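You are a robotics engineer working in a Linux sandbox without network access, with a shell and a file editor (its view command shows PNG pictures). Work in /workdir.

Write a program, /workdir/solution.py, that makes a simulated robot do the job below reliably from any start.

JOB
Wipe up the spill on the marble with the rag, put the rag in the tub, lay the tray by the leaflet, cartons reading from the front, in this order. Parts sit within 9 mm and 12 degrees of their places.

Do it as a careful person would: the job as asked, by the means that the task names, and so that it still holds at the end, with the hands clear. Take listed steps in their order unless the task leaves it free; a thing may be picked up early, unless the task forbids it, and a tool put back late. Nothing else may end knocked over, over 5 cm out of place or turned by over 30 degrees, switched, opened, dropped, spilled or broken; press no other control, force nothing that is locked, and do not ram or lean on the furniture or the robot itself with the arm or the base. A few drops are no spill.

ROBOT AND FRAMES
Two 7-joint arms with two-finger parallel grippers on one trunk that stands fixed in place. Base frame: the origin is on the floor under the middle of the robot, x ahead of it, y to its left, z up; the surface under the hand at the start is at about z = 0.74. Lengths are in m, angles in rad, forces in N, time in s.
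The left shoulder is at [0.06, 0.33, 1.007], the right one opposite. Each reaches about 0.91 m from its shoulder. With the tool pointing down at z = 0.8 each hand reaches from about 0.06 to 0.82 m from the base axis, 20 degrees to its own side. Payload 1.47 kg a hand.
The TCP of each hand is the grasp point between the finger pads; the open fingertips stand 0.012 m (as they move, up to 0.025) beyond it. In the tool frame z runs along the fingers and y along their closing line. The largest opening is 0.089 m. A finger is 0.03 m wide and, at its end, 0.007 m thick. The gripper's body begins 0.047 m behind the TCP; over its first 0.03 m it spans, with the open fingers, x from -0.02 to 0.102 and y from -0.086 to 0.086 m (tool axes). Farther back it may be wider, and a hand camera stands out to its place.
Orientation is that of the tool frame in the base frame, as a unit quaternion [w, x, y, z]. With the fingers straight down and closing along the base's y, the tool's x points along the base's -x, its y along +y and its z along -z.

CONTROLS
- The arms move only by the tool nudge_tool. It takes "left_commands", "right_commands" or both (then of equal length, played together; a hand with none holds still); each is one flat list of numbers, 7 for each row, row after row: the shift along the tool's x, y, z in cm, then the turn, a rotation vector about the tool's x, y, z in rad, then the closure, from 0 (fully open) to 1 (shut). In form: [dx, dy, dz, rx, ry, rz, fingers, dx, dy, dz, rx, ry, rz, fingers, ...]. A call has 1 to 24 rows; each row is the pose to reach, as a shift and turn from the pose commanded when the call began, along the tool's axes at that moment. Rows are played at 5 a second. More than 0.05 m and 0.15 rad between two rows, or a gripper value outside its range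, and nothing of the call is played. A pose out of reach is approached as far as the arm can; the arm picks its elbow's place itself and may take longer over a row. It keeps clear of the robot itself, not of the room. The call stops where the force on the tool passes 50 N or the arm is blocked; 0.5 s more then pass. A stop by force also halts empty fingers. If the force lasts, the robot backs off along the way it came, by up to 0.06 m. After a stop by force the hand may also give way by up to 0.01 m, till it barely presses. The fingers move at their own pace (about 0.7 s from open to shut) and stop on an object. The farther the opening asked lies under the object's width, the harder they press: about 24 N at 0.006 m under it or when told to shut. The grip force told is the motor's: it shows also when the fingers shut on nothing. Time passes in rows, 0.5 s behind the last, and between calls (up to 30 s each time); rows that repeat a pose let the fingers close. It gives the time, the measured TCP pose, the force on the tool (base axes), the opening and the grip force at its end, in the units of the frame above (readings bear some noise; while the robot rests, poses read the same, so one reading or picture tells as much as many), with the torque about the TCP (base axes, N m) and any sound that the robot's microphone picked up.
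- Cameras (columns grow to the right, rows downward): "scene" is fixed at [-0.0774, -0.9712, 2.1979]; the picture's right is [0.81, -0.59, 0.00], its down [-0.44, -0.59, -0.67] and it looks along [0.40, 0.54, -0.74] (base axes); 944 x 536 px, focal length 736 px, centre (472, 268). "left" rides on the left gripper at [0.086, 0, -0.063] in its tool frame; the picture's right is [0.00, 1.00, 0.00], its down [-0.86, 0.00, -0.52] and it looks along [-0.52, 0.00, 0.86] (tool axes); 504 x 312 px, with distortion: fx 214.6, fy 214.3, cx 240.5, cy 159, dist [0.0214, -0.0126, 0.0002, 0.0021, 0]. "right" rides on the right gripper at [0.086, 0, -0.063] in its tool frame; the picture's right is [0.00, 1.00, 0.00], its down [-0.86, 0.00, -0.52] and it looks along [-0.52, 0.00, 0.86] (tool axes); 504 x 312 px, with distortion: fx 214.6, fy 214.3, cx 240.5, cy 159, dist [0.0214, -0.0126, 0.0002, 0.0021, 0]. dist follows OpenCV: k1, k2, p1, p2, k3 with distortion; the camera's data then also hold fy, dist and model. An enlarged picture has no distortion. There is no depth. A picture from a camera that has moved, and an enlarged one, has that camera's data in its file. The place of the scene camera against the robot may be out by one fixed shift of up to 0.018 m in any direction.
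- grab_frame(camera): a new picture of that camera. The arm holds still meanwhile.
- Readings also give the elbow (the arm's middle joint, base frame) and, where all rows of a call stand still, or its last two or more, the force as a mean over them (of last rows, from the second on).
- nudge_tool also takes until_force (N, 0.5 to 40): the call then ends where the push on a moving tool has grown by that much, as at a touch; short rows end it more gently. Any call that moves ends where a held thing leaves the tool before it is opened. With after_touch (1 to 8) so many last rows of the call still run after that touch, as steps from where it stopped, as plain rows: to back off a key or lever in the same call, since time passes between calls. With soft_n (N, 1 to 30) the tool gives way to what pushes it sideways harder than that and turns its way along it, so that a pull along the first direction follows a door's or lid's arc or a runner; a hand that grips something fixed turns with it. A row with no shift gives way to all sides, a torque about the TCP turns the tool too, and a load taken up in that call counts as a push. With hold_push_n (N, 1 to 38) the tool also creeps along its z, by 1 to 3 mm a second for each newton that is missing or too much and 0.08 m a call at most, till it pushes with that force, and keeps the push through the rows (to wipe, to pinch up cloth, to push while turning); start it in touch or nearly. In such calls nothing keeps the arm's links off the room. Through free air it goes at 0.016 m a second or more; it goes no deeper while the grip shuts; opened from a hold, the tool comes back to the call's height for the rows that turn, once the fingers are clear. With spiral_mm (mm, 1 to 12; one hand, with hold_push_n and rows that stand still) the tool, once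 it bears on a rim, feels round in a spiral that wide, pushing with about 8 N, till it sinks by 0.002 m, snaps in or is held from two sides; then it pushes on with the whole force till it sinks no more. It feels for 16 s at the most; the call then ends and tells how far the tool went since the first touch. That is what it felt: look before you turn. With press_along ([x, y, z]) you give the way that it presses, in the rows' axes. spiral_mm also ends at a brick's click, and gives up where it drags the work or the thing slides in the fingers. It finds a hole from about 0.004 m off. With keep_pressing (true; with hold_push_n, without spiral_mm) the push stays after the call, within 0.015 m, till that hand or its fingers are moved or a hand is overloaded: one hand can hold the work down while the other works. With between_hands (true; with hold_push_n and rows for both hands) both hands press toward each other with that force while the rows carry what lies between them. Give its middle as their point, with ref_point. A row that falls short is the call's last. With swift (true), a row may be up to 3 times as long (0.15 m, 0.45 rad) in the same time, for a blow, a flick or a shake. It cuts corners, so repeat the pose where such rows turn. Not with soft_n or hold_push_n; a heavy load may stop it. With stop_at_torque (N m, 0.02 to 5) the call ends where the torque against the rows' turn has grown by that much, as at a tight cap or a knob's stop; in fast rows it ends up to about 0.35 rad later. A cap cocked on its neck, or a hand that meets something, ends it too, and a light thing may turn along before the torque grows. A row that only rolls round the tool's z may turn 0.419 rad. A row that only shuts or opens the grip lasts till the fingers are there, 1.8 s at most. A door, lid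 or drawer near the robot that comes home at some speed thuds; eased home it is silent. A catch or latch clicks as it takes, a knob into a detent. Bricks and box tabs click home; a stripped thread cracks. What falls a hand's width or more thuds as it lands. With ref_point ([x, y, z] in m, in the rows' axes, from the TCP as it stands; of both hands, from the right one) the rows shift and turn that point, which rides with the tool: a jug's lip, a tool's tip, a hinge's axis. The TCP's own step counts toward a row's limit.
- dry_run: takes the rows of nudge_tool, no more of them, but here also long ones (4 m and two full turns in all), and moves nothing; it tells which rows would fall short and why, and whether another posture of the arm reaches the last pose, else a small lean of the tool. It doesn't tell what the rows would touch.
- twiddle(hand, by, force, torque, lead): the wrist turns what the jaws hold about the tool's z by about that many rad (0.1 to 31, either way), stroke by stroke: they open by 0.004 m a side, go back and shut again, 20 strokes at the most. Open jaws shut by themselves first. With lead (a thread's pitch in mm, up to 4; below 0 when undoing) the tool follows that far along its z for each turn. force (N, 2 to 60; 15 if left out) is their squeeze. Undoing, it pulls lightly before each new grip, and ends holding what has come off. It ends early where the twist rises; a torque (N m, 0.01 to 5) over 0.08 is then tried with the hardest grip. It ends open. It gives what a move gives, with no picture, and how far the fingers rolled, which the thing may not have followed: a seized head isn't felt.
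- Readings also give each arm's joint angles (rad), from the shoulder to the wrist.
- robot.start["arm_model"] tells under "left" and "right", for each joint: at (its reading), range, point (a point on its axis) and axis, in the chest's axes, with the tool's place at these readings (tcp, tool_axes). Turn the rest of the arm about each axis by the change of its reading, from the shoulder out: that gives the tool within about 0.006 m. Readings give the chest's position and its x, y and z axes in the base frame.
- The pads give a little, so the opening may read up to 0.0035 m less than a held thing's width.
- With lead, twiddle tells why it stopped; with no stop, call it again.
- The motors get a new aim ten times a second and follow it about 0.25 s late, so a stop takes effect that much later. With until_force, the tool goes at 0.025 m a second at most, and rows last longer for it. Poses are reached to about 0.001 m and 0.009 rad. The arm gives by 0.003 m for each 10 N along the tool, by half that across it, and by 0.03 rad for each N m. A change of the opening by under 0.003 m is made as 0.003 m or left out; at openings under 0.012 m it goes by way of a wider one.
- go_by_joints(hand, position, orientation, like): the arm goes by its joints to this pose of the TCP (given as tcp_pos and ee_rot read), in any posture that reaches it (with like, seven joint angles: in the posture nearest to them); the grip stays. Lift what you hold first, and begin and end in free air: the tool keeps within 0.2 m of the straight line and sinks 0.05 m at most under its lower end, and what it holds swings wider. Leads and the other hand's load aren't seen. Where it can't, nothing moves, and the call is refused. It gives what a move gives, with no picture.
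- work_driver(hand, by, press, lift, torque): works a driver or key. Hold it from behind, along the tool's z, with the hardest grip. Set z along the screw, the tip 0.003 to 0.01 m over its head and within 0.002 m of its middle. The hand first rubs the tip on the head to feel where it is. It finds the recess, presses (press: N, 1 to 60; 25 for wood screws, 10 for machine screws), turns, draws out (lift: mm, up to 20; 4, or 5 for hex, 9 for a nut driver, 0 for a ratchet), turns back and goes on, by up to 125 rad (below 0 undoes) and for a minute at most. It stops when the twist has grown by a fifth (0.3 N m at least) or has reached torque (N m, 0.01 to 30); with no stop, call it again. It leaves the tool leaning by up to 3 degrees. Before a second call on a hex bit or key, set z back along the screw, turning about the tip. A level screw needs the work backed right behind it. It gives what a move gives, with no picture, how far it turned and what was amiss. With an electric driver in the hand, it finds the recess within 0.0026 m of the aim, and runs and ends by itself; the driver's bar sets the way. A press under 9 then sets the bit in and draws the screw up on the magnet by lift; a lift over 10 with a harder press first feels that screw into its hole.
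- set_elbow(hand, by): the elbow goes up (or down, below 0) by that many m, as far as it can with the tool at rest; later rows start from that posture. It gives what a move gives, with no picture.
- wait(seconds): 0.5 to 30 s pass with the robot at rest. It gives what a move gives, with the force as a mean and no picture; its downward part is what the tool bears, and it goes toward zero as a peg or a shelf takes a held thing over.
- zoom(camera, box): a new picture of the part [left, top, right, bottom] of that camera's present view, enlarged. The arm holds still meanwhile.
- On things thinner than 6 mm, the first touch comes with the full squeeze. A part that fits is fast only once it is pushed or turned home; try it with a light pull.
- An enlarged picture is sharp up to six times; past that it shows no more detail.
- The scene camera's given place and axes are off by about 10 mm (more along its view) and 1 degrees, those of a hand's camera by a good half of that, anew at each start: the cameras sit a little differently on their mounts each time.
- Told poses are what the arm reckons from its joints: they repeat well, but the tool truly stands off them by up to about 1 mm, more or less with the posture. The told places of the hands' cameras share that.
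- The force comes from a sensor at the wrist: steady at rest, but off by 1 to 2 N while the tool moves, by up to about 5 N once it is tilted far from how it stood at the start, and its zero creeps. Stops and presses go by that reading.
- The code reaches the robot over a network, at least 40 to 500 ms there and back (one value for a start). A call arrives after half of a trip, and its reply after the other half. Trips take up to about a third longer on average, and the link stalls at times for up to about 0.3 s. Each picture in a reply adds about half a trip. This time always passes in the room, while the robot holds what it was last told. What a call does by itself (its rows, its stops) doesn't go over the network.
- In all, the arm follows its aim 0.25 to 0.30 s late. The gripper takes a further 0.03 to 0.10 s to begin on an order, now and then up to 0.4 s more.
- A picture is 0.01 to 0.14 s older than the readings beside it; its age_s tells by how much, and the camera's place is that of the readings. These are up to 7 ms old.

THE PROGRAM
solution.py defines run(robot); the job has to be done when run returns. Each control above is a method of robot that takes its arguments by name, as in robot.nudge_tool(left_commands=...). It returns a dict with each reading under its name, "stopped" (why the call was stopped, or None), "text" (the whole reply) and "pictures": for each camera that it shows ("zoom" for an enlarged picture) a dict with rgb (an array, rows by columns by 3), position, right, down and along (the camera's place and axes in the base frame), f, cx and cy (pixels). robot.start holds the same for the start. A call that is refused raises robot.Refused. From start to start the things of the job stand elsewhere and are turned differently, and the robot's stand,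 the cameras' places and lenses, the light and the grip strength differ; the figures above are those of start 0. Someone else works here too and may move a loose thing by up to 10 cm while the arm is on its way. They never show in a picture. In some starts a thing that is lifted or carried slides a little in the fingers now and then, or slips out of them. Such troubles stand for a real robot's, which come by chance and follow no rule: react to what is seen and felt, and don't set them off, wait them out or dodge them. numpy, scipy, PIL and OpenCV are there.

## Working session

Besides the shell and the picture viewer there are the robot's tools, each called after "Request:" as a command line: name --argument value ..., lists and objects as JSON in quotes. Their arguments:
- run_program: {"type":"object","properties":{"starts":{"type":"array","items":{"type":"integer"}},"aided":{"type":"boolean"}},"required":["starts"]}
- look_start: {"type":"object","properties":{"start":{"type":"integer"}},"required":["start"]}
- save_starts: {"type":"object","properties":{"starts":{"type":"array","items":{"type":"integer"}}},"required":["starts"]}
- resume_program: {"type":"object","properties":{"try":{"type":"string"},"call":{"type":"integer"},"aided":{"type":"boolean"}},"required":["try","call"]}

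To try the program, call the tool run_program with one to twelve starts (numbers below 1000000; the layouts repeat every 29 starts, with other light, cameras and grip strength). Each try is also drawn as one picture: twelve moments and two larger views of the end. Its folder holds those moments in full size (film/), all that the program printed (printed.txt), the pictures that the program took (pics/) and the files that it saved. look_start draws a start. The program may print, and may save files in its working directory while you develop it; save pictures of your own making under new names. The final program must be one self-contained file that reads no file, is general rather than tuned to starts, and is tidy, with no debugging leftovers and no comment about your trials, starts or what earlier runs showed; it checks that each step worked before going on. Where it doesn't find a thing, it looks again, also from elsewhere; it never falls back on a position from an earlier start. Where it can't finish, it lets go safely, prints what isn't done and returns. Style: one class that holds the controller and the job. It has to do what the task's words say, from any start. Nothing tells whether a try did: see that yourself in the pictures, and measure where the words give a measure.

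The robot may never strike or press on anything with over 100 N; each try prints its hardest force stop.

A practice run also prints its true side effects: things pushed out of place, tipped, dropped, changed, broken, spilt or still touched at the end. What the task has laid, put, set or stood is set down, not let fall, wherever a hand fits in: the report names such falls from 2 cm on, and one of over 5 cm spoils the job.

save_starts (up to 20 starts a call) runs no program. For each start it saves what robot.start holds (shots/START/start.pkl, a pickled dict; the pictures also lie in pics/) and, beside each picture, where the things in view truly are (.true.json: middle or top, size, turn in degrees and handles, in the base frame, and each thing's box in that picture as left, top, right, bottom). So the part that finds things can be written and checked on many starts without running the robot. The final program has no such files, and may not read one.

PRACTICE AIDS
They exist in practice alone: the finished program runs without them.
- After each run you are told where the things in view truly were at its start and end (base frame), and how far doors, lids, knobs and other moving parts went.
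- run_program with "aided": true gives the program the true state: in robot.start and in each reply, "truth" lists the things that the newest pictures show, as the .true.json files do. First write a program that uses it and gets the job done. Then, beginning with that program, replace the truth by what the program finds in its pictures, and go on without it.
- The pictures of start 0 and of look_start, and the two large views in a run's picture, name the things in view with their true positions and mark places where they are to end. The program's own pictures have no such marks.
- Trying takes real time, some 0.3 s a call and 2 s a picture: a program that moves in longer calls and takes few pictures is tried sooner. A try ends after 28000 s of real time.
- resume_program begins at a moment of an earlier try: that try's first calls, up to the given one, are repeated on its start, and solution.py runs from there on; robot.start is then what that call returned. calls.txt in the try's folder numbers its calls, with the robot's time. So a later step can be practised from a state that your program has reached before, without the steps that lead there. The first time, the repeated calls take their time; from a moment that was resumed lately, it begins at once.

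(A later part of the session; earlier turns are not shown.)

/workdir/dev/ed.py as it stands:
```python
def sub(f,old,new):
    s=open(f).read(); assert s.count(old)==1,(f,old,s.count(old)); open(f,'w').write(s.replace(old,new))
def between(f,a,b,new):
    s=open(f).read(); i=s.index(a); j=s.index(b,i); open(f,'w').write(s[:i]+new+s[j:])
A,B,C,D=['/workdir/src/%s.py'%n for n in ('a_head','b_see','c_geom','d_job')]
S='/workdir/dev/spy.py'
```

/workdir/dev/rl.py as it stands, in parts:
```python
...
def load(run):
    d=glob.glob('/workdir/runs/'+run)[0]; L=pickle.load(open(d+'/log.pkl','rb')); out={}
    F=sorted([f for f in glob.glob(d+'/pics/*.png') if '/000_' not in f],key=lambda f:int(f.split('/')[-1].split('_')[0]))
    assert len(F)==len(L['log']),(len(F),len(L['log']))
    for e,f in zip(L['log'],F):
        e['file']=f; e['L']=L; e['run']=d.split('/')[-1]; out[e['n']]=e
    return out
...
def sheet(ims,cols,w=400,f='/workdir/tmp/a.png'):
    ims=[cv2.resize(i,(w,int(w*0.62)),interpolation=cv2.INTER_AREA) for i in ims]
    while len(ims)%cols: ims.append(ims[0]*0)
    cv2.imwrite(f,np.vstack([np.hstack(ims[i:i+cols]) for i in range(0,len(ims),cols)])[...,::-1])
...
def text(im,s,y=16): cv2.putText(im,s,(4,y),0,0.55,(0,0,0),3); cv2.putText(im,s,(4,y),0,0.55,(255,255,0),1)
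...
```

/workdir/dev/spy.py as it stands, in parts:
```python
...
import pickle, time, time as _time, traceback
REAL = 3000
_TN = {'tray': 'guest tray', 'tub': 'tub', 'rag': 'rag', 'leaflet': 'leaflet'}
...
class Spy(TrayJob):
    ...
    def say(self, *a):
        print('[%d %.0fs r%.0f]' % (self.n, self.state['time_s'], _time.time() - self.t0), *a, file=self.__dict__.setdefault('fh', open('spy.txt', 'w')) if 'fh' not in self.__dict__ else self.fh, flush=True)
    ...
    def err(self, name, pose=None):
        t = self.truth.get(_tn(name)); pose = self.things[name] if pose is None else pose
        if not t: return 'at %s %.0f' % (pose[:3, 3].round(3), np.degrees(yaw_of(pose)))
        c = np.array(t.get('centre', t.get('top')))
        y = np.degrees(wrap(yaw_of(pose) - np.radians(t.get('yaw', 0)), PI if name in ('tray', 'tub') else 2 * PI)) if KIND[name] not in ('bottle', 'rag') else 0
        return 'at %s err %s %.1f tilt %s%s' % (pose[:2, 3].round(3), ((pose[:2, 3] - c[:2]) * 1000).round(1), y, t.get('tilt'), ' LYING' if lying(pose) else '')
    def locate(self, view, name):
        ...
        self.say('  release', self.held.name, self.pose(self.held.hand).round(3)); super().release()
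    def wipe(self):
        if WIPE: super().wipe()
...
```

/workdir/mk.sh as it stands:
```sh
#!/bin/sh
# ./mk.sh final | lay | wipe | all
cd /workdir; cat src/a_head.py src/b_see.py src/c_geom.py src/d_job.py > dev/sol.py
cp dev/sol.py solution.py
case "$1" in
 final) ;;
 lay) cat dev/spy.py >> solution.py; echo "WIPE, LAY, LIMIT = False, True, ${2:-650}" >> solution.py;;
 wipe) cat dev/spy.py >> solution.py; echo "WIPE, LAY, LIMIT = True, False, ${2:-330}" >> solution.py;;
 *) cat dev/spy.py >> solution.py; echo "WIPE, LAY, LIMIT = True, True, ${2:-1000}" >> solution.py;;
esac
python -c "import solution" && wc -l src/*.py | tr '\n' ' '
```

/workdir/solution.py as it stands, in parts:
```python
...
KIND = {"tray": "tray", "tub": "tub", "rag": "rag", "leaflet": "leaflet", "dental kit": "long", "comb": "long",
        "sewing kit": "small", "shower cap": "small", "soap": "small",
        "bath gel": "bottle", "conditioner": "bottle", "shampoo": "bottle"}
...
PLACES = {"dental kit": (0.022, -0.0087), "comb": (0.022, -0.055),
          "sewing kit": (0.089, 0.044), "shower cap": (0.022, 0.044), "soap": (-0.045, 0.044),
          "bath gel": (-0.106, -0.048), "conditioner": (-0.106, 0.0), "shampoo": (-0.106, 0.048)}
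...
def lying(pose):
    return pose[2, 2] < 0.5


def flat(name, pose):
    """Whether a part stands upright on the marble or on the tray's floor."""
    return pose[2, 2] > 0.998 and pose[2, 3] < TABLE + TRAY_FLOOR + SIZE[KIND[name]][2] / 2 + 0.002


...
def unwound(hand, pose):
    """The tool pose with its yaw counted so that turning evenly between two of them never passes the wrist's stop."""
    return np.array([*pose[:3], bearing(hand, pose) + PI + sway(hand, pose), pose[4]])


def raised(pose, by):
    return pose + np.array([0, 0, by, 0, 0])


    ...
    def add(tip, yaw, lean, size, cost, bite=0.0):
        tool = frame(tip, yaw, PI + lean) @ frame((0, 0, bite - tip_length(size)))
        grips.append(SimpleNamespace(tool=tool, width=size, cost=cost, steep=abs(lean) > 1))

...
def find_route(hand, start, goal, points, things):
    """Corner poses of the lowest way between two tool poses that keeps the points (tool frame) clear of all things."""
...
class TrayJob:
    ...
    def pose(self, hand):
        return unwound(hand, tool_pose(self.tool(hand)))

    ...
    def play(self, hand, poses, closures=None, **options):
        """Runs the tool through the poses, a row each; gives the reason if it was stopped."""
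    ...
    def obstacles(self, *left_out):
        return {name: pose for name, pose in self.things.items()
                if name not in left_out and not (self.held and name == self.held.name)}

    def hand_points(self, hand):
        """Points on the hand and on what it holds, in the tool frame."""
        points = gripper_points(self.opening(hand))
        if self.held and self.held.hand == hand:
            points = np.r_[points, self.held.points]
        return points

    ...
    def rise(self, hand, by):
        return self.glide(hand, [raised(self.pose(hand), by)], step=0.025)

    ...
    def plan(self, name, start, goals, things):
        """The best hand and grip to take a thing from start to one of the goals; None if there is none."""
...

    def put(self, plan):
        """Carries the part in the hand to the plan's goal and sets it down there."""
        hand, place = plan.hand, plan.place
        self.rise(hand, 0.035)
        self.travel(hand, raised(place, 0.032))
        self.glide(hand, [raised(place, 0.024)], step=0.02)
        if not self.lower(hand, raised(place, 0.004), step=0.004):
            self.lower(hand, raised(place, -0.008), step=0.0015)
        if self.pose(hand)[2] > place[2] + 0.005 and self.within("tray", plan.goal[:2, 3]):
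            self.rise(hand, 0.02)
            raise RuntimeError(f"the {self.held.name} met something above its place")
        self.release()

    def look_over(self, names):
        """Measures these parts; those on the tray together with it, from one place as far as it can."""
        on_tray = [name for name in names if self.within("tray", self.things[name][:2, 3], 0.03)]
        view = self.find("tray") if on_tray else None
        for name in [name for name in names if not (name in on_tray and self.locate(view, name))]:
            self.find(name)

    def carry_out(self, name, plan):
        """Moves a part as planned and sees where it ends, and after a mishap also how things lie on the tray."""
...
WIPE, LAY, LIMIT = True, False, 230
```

Request:
run_program --starts '[0,1,4,5,7,9,12,17]' --aided true

```text
start 0: the program ran to its end; ended at 367 s after 175 calls; force stops 0; side effects: none; picture: runs/017_start0/film.png
truly, at the start (base frame, m): rag middle [0.558, -0.302, 0.751], its own corners [[0.521, -0.237, 0.743], [0.513, -0.254, 0.745], [0.494, -0.254, 0.743], [0.511, -0.241, 0.758]], 30% lying open; tub top [0.728, -0.35, 0.744], turned -90.0 degrees; guest tray middle [0.599, 0.097, 0.748], turned -80.0 degrees; dental kit carton middle [0.454, 0.406, 0.749], turned -102.0 degrees; comb carton middle [0.56, 0.385, 0.749], turned -86.0 degrees; soap carton middle [0.778, 0.484, 0.749], turned 116.0 degrees; shower cap carton middle [0.664, 0.344, 0.749], turned -73.0 degrees; sewing kit carton middle [0.679, 0.44, 0.749], turned -52.0 degrees; shampoo bottle middle [0.672, -0.165, 0.769], turned -137.0 degrees; conditioner bottle middle [0.585, -0.106, 0.769], turned -84.0 degrees; bath gel bottle middle [0.68, -0.094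, 0.769], turned 9.0 degrees; leaflet middle [0.852, 0.148, 0.873], turned -87.0 degrees
truly, at the end (base frame, m): rag middle [0.732, -0.35, 0.763], its own corners [[0.708, -0.33, 0.746], [0.697, -0.307, 0.746], [0.672, -0.301, 0.747], [0.688, -0.292, 0.75]], 24% lying open; tub top [0.728, -0.35, 0.744], turned -90.0 degrees; guest tray middle [0.599, 0.097, 0.748], turned -80.0 degrees; dental kit carton middle [0.454, 0.406, 0.749], turned -102.0 degrees; comb carton middle [0.56, 0.385, 0.749], turned -86.0 degrees; soap carton middle [0.778, 0.484, 0.749], turned 116.0 degrees; shower cap carton middle [0.664, 0.344, 0.749], turned -73.0 degrees; sewing kit carton middle [0.679, 0.44, 0.749], turned -52.0 degrees; shampoo bottle middle [0.419, 0.14, 0.769], turned -135.0 degrees; conditioner bottle middle [0.46, -0.021, 0.769], turned 107.0 degrees; bath gel bottle middle [0.439, 0.06, 0.769], turned 48.0 degrees
done: finding the things
the conditioner slipped out of the hand
done: wiping up the spill
done: putting the rag in the tub
done: laying the tray
TRUE -80.0 dental -351,-80 -22 t0 | comb -312,67 -6 t0 | sewing -413,94 28 t0 | shower -254,63 7 t0 | soap -305,199 -164 t0 | bath g 115,-116  t0 | condit 198,-157  t0 | shampo 32,-218  t0
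calls 175 pics 61 sim 367.2 real 658

start 1: the program ran to its end; ended at 142 s after 81 calls; force stops 0; side effects: none; picture: runs/017_start1/film.png
truly, at the start (base frame, m): rag middle [0.558, -0.202, 0.751], its own corners [[0.521, -0.137, 0.743], [0.513, -0.154, 0.745], [0.494, -0.154, 0.743], [0.511, -0.141, 0.758]], 30% lying open; tub top [0.728, -0.25, 0.744], turned -90.0 degrees; guest tray middle [0.617, 0.202, 0.748], turned -87.0 degrees; dental kit carton middle [0.44, 0.47, 0.749], turned -119.0 degrees; comb carton middle [0.572, 0.536, 0.749], turned -62.0 degrees; soap carton middle [0.754, 0.559, 0.749], turned 164.0 degrees; shower cap carton middle [0.674, 0.414, 0.749], turned -93.0 degrees; sewing kit carton middle [0.757, 0.433, 0.749], turned -111.0 degrees; shampoo bottle middle [0.77, 0.229, 0.769], turned 53.0 degrees; conditioner bottle middle [0.756, 0.037, 0.769], turned 91.0 degrees; bath gel bottle middle [0.723, -0.004, 0.769], turned 18.0 degrees; tub middle [0.728, -0.25, 0.76], turned -90.0 degrees
truly, at the end (base frame, m): rag middle [0.731, -0.25, 0.765], its own corners [[0.704, -0.232, 0.747], [0.694, -0.212, 0.747], [0.669, -0.209, 0.747], [0.685, -0.199, 0.751]], 23% lying open; tub top [0.728, -0.25, 0.744], turned -90.0 degrees; guest tray middle [0.617, 0.202, 0.748], turned -87.0 degrees; dental kit carton middle [0.44, 0.47, 0.749], turned -119.0 degrees; comb carton middle [0.572, 0.536, 0.749], turned -62.0 degrees; soap carton middle [0.754, 0.559, 0.749], turned 164.0 degrees; shower cap carton middle [0.674, 0.414, 0.749], turned -93.0 degrees; sewing kit carton middle [0.757, 0.433, 0.749], turned -111.0 degrees; shampoo bottle middle [0.77, 0.229, 0.769], turned 53.0 degrees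; conditioner bottle middle [0.756, 0.037, 0.769], turned 91.0 degrees; bath gel bottle middle [0.723, -0.004, 0.769], turned 18.0 degrees
done: finding the things
done: wiping up the spill
done: putting the rag in the tub
done: laying the tray
TRUE -87.0 dental -299,-154 -32 t0 | comb -358,28 25 t0 | sewing -312,108 -24 t0 | shower -231,24 -6 t0 | soap -304,111 -109 t0 | bath g 317,143  t0 | condit 278,130  t0 | shampo 87,106  t0
calls 81 pics 36 sim 141.8 real 455

start 4: the program ran to its end; ended at 196 s after 102 calls; force stops 0; side effects: none; picture: runs/017_start4/film.png
truly, at the start (base frame, m): rag middle [0.558, -0.302, 0.751], its own corners [[0.521, -0.237, 0.743], [0.513, -0.254, 0.745], [0.494, -0.254, 0.743], [0.511, -0.241, 0.758]], 30% lying open; tub top [0.728, -0.35, 0.744], turned -90.0 degrees; guest tray middle [0.612, 0.095, 0.748], turned -86.0 degrees; dental kit carton middle [0.403, 0.386, 0.749], turned -54.0 degrees; comb carton middle [0.527, 0.386, 0.749], turned -77.0 degrees; soap carton middle [0.7, 0.536, 0.749], turned -30.0 degrees; shower cap carton middle [0.618, 0.334, 0.749], turned 43.0 degrees; sewing kit carton middle [0.684, 0.443, 0.749], turned -93.0 degrees; shampoo bottle middle [0.659, -0.111, 0.769], turned 172.0 degrees; conditioner bottle middle [0.744, 0.084, 0.769], turned 124.0 degrees; bath gel bottle middle [0.749, -0.114, 0.769], turned -141.0 degrees
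truly, at the end (base frame, m): rag middle [0.732, -0.354, 0.763], its own corners [[0.707, -0.334, 0.747], [0.698, -0.314, 0.747], [0.67, -0.311, 0.747], [0.687, -0.302, 0.751]], 24% lying open; tub top [0.728, -0.35, 0.744], turned -90.0 degrees; guest tray middle [0.612, 0.095, 0.748], turned -86.0 degrees; dental kit carton middle [0.403, 0.386, 0.749], turned -54.0 degrees; comb carton middle [0.527, 0.386, 0.749], turned -77.0 degrees; soap carton middle [0.7, 0.536, 0.749], turned -30.0 degrees; shower cap carton middle [0.618, 0.334, 0.749], turned 43.0 degrees; sewing kit carton middle [0.684, 0.443, 0.749], turned -93.0 degrees; shampoo bottle middle [0.44, 0.06, 0.769], turned -167.0 degrees; conditioner bottle middle [0.744, 0.084, 0.769], turned 124.0 degrees; bath gel bottle middle [0.749, -0.114, 0.769], turned -141.0 degrees
done: finding the things
done: wiping up the spill
done: putting the rag in the tub
done: laying the tray
TRUE -86.0 dental -327,-179 32 t0 | comb -318,-9 9 t0 | sewing -431,52 -7 t0 | shower -260,-21 129 t0 | soap -389,75 56 t0 | bath g 324,170  t0 | condit 126,131  t0 | shampo 129,-222  t0
calls 102 pics 41 sim 195.5 real 511

start 5: the program ran to its end; ended at 177 s after 104 calls; force stops 0; side effects: none; picture: runs/017_start5/film.png
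truly, at the start (base frame, m): rag middle [0.558, -0.302, 0.751], its own corners [[0.521, -0.237, 0.743], [0.513, -0.254, 0.745], [0.494, -0.254, 0.743], [0.511, -0.241, 0.758]], 30% lying open; tub top [0.735, -0.243, 0.744], turned 78.0 degrees; guest tray middle [0.605, 0.102, 0.748], turned -84.0 degrees; dental kit carton middle [0.439, 0.4, 0.749], turned -88.0 degrees; comb carton middle [0.558, 0.422, 0.749], turned -93.0 degrees; soap carton middle [0.761, 0.494, 0.749], turned -100.0 degrees; shower cap carton middle [0.639, 0.304, 0.749], turned -75.0 degrees; sewing kit carton middle [0.752, 0.334, 0.749], turned -56.0 degrees; shampoo bottle middle [0.74, 0.02, 0.769], turned -125.0 degrees; conditioner bottle middle [0.585, -0.13, 0.769], turned -108.0 degrees; bath gel bottle middle [0.793, 0.111, 0.769], turned 26.0 degrees
truly, at the end (base frame, m): rag middle [0.737, -0.248, 0.764], its own corners [[0.713, -0.223, 0.747], [0.707, -0.207, 0.747], [0.682, -0.197, 0.748], [0.701, -0.191, 0.75]], 24% lying open; tub top [0.735, -0.243, 0.744], turned 78.0 degrees; guest tray middle [0.605, 0.102, 0.748], turned -84.0 degrees; dental kit carton middle [0.439, 0.4, 0.749], turned -88.0 degrees; comb carton middle [0.558, 0.422, 0.749], turned -93.0 degrees; soap carton middle [0.761, 0.494, 0.749], turned -100.0 degrees; shower cap carton middle [0.639, 0.304, 0.749], turned -75.0 degrees; sewing kit carton middle [0.752, 0.334, 0.749], turned -56.0 degrees; shampoo bottle middle [0.74, 0.02, 0.769], turned -125.0 degrees; conditioner bottle middle [0.441, 0.04, 0.769], turned -69.0 degrees; bath gel bottle middle [0.793, 0.111, 0.769], turned 26.0 degrees
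done: finding the things
done: wiping up the spill
done: putting the rag in the tub
done: laying the tray
TRUE -84.0 dental -336,-125 -4 t0 | comb -345,42 -9 t0 | sewing -304,126 28 t0 | shower -219,11 9 t0 | soap -329,152 -16 t0 | bath g 117,236  t0 | condit 151,-170  t0 | shampo 202,78  t0
calls 104 pics 42 sim 176.7 real 515

start 7: the program ran to its end; ended at 161 s after 83 calls; force stops 0; side effects: none; picture: runs/017_start7/film.png
truly, at the start (base frame, m): rag middle [0.558, -0.302, 0.751], its own corners [[0.521, -0.237, 0.743], [0.513, -0.254, 0.745], [0.494, -0.254, 0.743], [0.511, -0.241, 0.758]], 30% lying open; tub top [0.745, -0.251, 0.744], turned 86.0 degrees; guest tray middle [0.596, 0.087, 0.748], turned -87.0 degrees; dental kit carton middle [0.429, 0.394, 0.749], turned -78.0 degrees; comb carton middle [0.556, 0.367, 0.749], turned -77.0 degrees; soap carton middle [0.739, 0.483, 0.749], turned -117.0 degrees; shower cap carton middle [0.678, 0.31, 0.749], turned -114.0 degrees; sewing kit carton middle [0.661, 0.398, 0.749], turned -88.0 degrees; shampoo bottle middle [0.781, -0.106, 0.769], turned -161.0 degrees; conditioner bottle middle [0.752, 0.224, 0.769], turned -48.0 degrees; bath gel bottle middle [0.727, -0.091, 0.769], turned 63.0 degrees
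truly, at the end (base frame, m): rag middle [0.748, -0.249, 0.763], its own corners [[0.727, -0.228, 0.747], [0.715, -0.204, 0.746], [0.691, -0.197, 0.747], [0.709, -0.189, 0.751]], 24% lying open; tub top [0.745, -0.251, 0.744], turned 86.0 degrees; guest tray middle [0.596, 0.087, 0.748], turned -87.0 degrees; dental kit carton middle [0.429, 0.394, 0.749], turned -78.0 degrees; comb carton middle [0.556, 0.367, 0.749], turned -77.0 degrees; soap carton middle [0.739, 0.483, 0.749], turned -117.0 degrees; shower cap carton middle [0.678, 0.31, 0.749], turned -114.0 degrees; sewing kit carton middle [0.661, 0.398, 0.749], turned -88.0 degrees; shampoo bottle middle [0.781, -0.106, 0.769], turned -161.0 degrees; conditioner bottle middle [0.752, 0.224, 0.769], turned -48.0 degrees; bath gel bottle middle [0.727, -0.091, 0.769], turned 63.0 degrees
done: finding the things
done: wiping up the spill
done: putting the rag in the tub
done: laying the tray
TRUE -87.0 dental -337,-142 9 t0 | comb -304,30 10 t0 | sewing -396,37 -1 t0 | shower -240,50 -27 t0 | soap -343,120 -30 t0 | bath g 291,170  t0 | condit -23,163  t0 | shampo 308,127  t0
calls 83 pics 37 sim 160.6 real 471

start 9: the program ran to its end; ended at 205 s after 104 calls; force stops 0; side effects: none; picture: runs/017_start9/film.png
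truly, at the start (base frame, m): rag middle [0.558, -0.302, 0.751], its own corners [[0.521, -0.237, 0.743], [0.513, -0.254, 0.745], [0.494, -0.254, 0.743], [0.511, -0.241, 0.758]], 30% lying open; tub top [0.731, -0.303, 0.744], turned -83.0 degrees; guest tray middle [0.542, 0.134, 0.748], turned -2.0 degrees; dental kit carton middle [0.418, 0.328, 0.749], turned -126.0 degrees; comb carton middle [0.571, 0.404, 0.749], turned -102.0 degrees; soap carton middle [0.722, 0.513, 0.749], turned -57.0 degrees; shower cap carton middle [0.726, 0.282, 0.749], turned -62.0 degrees; sewing kit carton middle [0.674, 0.43, 0.749], turned -81.0 degrees; shampoo bottle middle [0.644, -0.046, 0.769], turned -161.0 degrees; conditioner bottle middle [0.796, -0.096, 0.769], turned 82.0 degrees; bath gel bottle middle [0.703, -0.061, 0.769], turned 97.0 degrees; tub middle [0.731, -0.303, 0.76], turned -83.0 degrees
truly, at the end (base frame, m): rag middle [0.733, -0.304, 0.764], its own corners [[0.708, -0.282, 0.747], [0.697, -0.268, 0.746], [0.668, -0.265, 0.747], [0.683, -0.255, 0.749]], 24% lying open; tub top [0.731, -0.303, 0.744], turned -83.0 degrees; guest tray middle [0.542, 0.134, 0.748], turned -2.0 degrees; dental kit carton middle [0.418, 0.328, 0.749], turned -126.0 degrees; comb carton middle [0.571, 0.404, 0.749], turned -102.0 degrees; soap carton middle [0.722, 0.513, 0.749], turned -57.0 degrees; shower cap carton middle [0.726, 0.282, 0.749], turned -62.0 degrees; sewing kit carton middle [0.674, 0.43, 0.749], turned -81.0 degrees; shampoo bottle middle [0.402, -0.06, 0.769], turned -140.0 degrees; conditioner bottle middle [0.796, -0.096, 0.769], turned 82.0 degrees; bath gel bottle middle [0.703, -0.061, 0.769], turned 97.0 degrees
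done: finding the things
done: wiping up the spill
done: putting the rag in the tub
done: laying the tray
TRUE -2.0 dental -153,198 -124 t0 | comb -2,326 -100 t0 | sewing 33,256 -79 t0 | shower 157,110 -60 t0 | soap 212,341 -55 t0 | bath g 274,-141  t0 | condit 368,-221  t0 | shampo -27,-247  t0
calls 104 pics 41 sim 204.8 real 528

start 12: the program ran to its end; ended at 201 s after 123 calls; force stops 0; side effects: none; picture: runs/017_start12/film.png
truly, at the start (base frame, m): rag middle [0.558, -0.252, 0.751], its own corners [[0.521, -0.187, 0.743], [0.513, -0.204, 0.745], [0.494, -0.204, 0.743], [0.511, -0.191, 0.758]], 30% lying open; tub top [0.728, -0.3, 0.744], turned -90.0 degrees; guest tray middle [0.636, 0.206, 0.748], turned 171.0 degrees; dental kit carton middle [0.478, 0.437, 0.749], turned -66.0 degrees; comb carton middle [0.572, 0.442, 0.749], turned -91.0 degrees; soap carton middle [0.737, 0.56, 0.749], turned 28.0 degrees; shower cap carton middle [0.644, 0.378, 0.749], turned -91.0 degrees; sewing kit carton middle [0.777, 0.418, 0.749], turned -87.0 degrees; shampoo bottle middle [0.824, -0.13, 0.769], turned -137.0 degrees; conditioner bottle middle [0.511, -0.074, 0.769], turned -86.0 degrees; bath gel bottle middle [0.655, -0.037, 0.769], turned 26.0 degrees; tub middle [0.728, -0.3, 0.76], turned -90.0 degrees
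truly, at the end (base frame, m): rag middle [0.732, -0.305, 0.763], its own corners [[0.704, -0.285, 0.747], [0.696, -0.269, 0.747], [0.669, -0.263, 0.747], [0.686, -0.254, 0.75]], 24% lying open; tub top [0.728, -0.3, 0.744], turned -90.0 degrees; guest tray middle [0.636, 0.206, 0.748], turned 171.0 degrees; dental kit carton middle [0.478, 0.437, 0.749], turned -66.0 degrees; comb carton middle [0.572, 0.442, 0.749], turned -91.0 degrees; soap carton middle [0.737, 0.56, 0.749], turned 28.0 degrees; shower cap carton middle [0.644, 0.378, 0.749], turned -91.0 degrees; sewing kit carton middle [0.777, 0.418, 0.749], turned -87.0 degrees; shampoo bottle middle [0.824, -0.13, 0.769], turned -137.0 degrees; conditioner bottle middle [0.421, 0.119, 0.769], turned -86.0 degrees; bath gel bottle middle [0.46, 0.04, 0.769], turned 46.0 degrees
done: finding the things
done: wiping up the spill
done: putting the rag in the tub
done: laying the tray
TRUE 171.0 dental -214,212 -57 t0 | comb -122,278 -82 t0 | sewing 17,187 -78 t0 | shower -41,127 -82 t0 | soap 89,321 37 t0 | bath g -42,-143  t0 | condit -93,-120  t0 | shampo 344,-350  t0
calls 123 pics 48 sim 200.6 real 505

start 17: the program ran to its end; ended at 190 s after 98 calls; force stops 0; side effects: none; picture: runs/017_start17/film.png
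truly, at the start (base frame, m): rag middle [0.558, -0.302, 0.751], its own corners [[0.521, -0.237, 0.743], [0.513, -0.254, 0.745], [0.494, -0.254, 0.743], [0.511, -0.241, 0.758]], 30% lying open; tub top [0.728, -0.35, 0.744], turned -90.0 degrees; guest tray middle [0.622, 0.094, 0.748], turned -77.0 degrees; dental kit carton middle [0.428, 0.314, 0.749], turned -118.0 degrees; comb carton middle [0.576, 0.432, 0.749], turned -72.0 degrees; soap carton middle [0.714, 0.508, 0.749], turned -102.0 degrees; shower cap carton middle [0.754, 0.336, 0.749], turned -85.0 degrees; sewing kit carton middle [0.753, 0.418, 0.749], turned -116.0 degrees; shampoo bottle middle [0.587, -0.118, 0.769], turned 30.0 degrees; conditioner bottle middle [0.71, -0.221, 0.769], turned 134.0 degrees; bath gel bottle middle [0.795, -0.057, 0.769], turned 94.0 degrees; tub middle [0.728, -0.35, 0.76], turned -90.0 degrees
truly, at the end (base frame, m): rag middle [0.732, -0.355, 0.764], its own corners [[0.708, -0.332, 0.747], [0.696, -0.321, 0.747], [0.669, -0.318, 0.747], [0.685, -0.307, 0.751]], 23% lying open; tub top [0.728, -0.35, 0.744], turned -90.0 degrees; guest tray middle [0.622, 0.094, 0.748], turned -77.0 degrees; dental kit carton middle [0.428, 0.314, 0.749], turned -118.0 degrees; comb carton middle [0.576, 0.432, 0.749], turned -72.0 degrees; soap carton middle [0.714, 0.508, 0.749], turned -102.0 degrees; shower cap carton middle [0.754, 0.336, 0.749], turned -85.0 degrees; sewing kit carton middle [0.753, 0.418, 0.749], turned -116.0 degrees; shampoo bottle middle [0.461, 0.04, 0.769], turned 49.0 degrees; conditioner bottle middle [0.71, -0.221, 0.769], turned 134.0 degrees; bath gel bottle middle [0.795, -0.057, 0.769], turned 94.0 degrees
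done: finding the things
done: wiping up the spill
done: putting the rag in the tub
done: laying the tray
TRUE -77.0 dental -280,-131 -41 t0 | comb -362,86 5 t0 | sewing -375,157 -39 t0 | shower -228,139 -8 t0 | soap -338,139 -25 t0 | bath g 292,183  t0 | condit 433,15  t0 | shampo 122,-217  t0
calls 98 pics 39 sim 190.2 real 526
```

```bash
cd /workdir; grep -hE 'spill|rub|release rag|STOP|SOUND|untwist|REFUSED' runs/017_start*/spy.txt | cut -c1-150; python - <<'E'
import sys; sys.path.insert(0,'/workdir/dev')
from rl import *
ims=[]
for s in (0,1,5,9,12,17):
    E=load('017_start%d'%s); Z=[e for e in E.values() if 'look_at_spill' in e['where'] and e['where'][-1]=='zoom']
    P=[e for e in E.values() if 'look_at_spill' in e['where'] and e['where'][-1]=='snap']
    for e in (Z[0],P[-1],Z[-1],list(E.values())[-1]):
        im=cv2.imread(e['file'])[...,::-1].copy(); text(im,'%d:%d'%(s,e['n'])); ims.append(im)
sheet(ims,4,380)
E
```

```text
[68 124s r129]   untwist left [2.981, -0.651, -2.121, 1.772, -0.855, 0.723, 0.529]
[79 150s r153] STOP stopped in row 4 (left hand): the held thing left the tool; the commanded pose is now the measured one
[104 206s r211]   untwist right [-1.127, -0.81, 2.014, 2.761, 0.19, -0.81, 0.812]
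[138 274s r269] spill 528 (array([ 0.472, -0.208,  0.74 ]), array([ 0.6 , -0.1 ,  0.74]))
[149 298s r341] rub 528 0.0187
[158 333s r547] rubbed 0.0187
[161 336s r568] spill 0 
[168 355s r642]   release rag [ 0.725 -0.351  0.79   3.145  0.204]
[44 63s r74] spill 415 (array([ 0.512, -0.1  ,  0.74 ]), array([0.6  , 0.008, 0.74 ]))
[57 88s r142] rub 415 0.0189
[65 116s r335] rubbed 0.0183
[68 119s r359] spill 0 
[74 131s r435]   release rag [ 0.722 -0.25   0.79   3.135  0.194]
[86 124s r143] spill 419 (array([ 0.508, -0.148,  0.74 ]), array([ 0.6  , -0.048,  0.74 ]))
[99 149s r213] rub 419 0.018
[107 176s r394] rubbed 0.0176
[110 179s r417] spill 0 
[116 191s r489]   release rag [ 0.726 -0.298  0.791  3.146  0.2  ]
[60 102s r110] spill 413 (array([ 0.508, -0.196,  0.74 ]), array([ 0.596, -0.096,  0.74 ]))
[73 131s r187] rub 413 0.0173
[81 160s r391] rubbed 0.0167
[84 163s r421] spill 0 
[90 177s r510]   release rag [ 0.723 -0.349  0.79   3.139  0.196]
[66 112s r121] spill 410 (array([ 0.512, -0.196,  0.74 ]), array([ 0.6  , -0.092,  0.74 ]))
[78 139s r198] rub 410 0.0175
[86 168s r395] rubbed 0.0171
[89 171s r422] spill 0 
[95 185s r497]   release rag [ 0.724 -0.35   0.79   3.14   0.198]
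[64 94s r110] spill 433 (array([ 0.508, -0.2  ,  0.74 ]), array([ 0.6  , -0.096,  0.74 ]))
[77 120s r183] rub 433 0.0179
[85 148s r382] rubbed 0.0176
[89 152s r415] spill 0 
[96 165s r500]   release rag [ 0.732 -0.24   0.79   2.924  0.197]
[45 75s r84] spill 407 (array([ 0.512, -0.2  ,  0.74 ]), array([ 0.6  , -0.092,  0.74 ]))
[58 104s r153] rub 407 0.018
[66 131s r342] rubbed 0.018
[69 134s r371] spill 0 
[75 148s r451]   release rag [ 0.74  -0.248  0.791  3.069  0.199]
[66 116s r127] spill 404 (array([ 0.512, -0.196,  0.74 ]), array([ 0.596, -0.092,  0.74 ]))
[79 146s r208] rub 404 0.0177
[86 172s r390] rubbed 0.0177
[90 177s r429] spill 0 
[96 191s r510]   release rag [ 0.727 -0.305  0.79   3.268  0.201]
```

View /workdir/tmp/a.png

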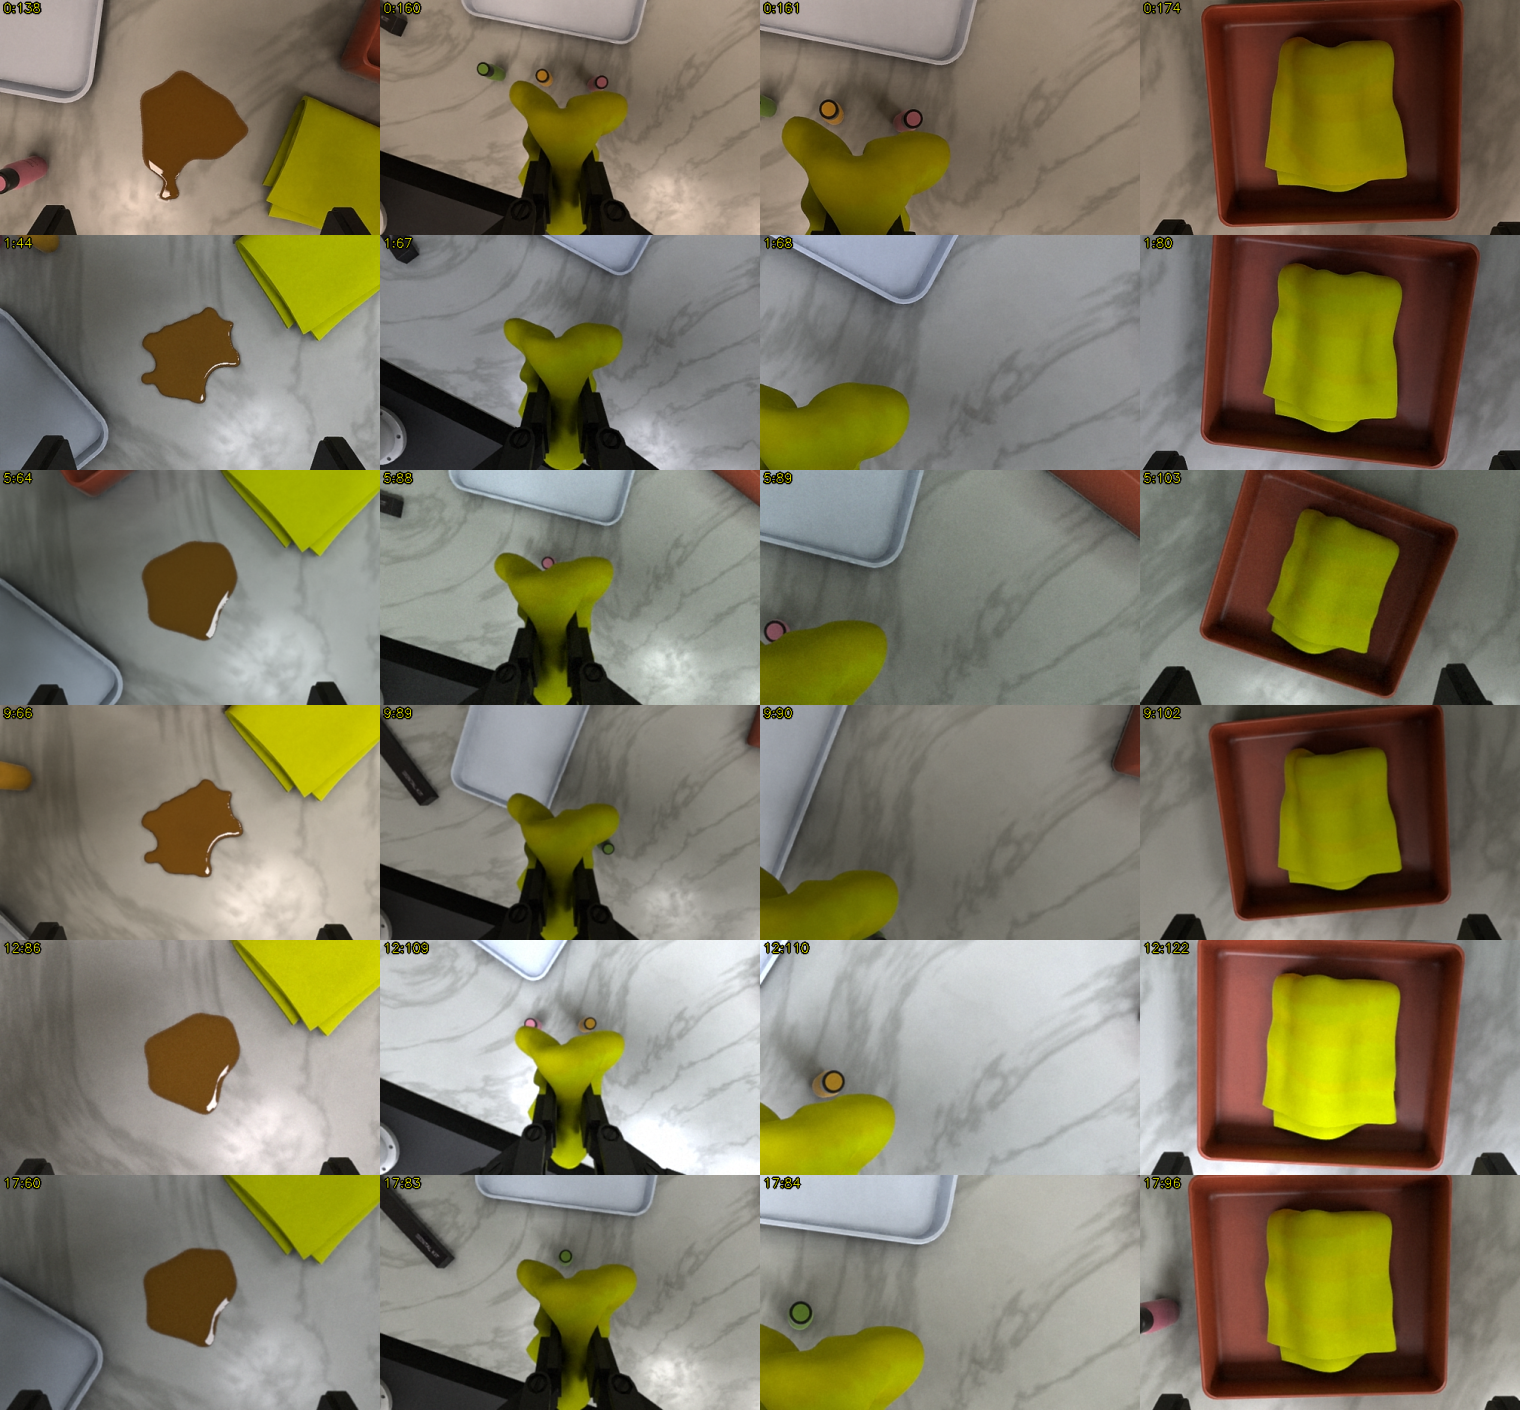

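```bash
cd /workdir
PYTHONPATH=dev python - <<'E'
from ed import *
sub(S,'''    def wipe(self):''','''    def put(self, plan):
        rng = self.__dict__.setdefault('rng', np.random.default_rng(SEED + int(abs(self.state['left_tcp_pos'][0]) * 1e5)))
        done = self.__dict__.setdefault('dropped', set()); name, hand = self.held.name, plan.hand
        if name not in done and rng.random() < DROP * (1.5 if KIND[name] == 'bottle' else 1):
            done.add(name); self.rise(hand, 0.035)
            route = find_route(hand, self.pose(hand), raised(plan.place, 0.032), self.hand_points(hand), self.obstacles())
            poses = [self.pose(hand)]
            for c in route:
                if abs(unwound(hand, c) - poses[-1]).max() > 2e-4: poses += between(poses[-1], unwound(hand, c), 0.025, 0.1)
            d = np.array([np.linalg.norm(p[:2] - poses[-1][:2]) for p in poses])
            k = max(2, int(np.argmin(abs(d - rng.uniform(0.02, 0.17))))); k = min(k, len(poses) - 1)
            poses = poses[1:k + 1] + [poses[min(k + 1, len(poses) - 1)]] * 2
            if KIND[name] == 'bottle' and rng.random() < 0.6:
                t = -np.sign(poses[-1][4] - 0.3)
                poses = poses[:-2] + [poses[-3] + np.array([0, 0, 0, 0, 0.1 * t * i]) for i in (1, 2, 3, 4, 4, 4)]
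            self.say('DROP', name, poses[-1].round(3)); held, self.held = self.held, None; c = self.closure[hand]
            self.play(hand, poses, [c] * (len(poses) - 3) + [c - 0.17] * 3)
            self.play(hand, [raised(self.pose(hand), 0.03)]); self.held = held; held.least = np.inf
            raise RuntimeError('DROPPED ' + name)
        done.add(name); super().put(plan)
    def wipe(self):''')
sub(S,'REAL = 3000','REAL = 3000; DROP = 0; SEED = 0')
sub('/workdir/mk.sh',''' wipe) cat''',''' drop) cat dev/spy.py >> solution.py; echo "WIPE, LAY, LIMIT, DROP, SEED = False, True, ${2:-900}, 0.4, ${3:-0}" >> solution.py;;
 wipe) cat''')
sub(S,'''' LYING' if lying(pose) else '')''','''(' LYING' if lying(pose) else '') + ('' if name not in PLACES or flat(name, pose) else ' PROPPED z %.3f/%.3f tilt %.0f' % (pose[2, 3], c[2], np.degrees(np.arccos(pose[2, 2])))))''')
E
./mk.sh drop
```

```text
  241 src/a_head.py   294 src/b_see.py   246 src/c_geom.py   805 src/d_job.py  1586 total 
```

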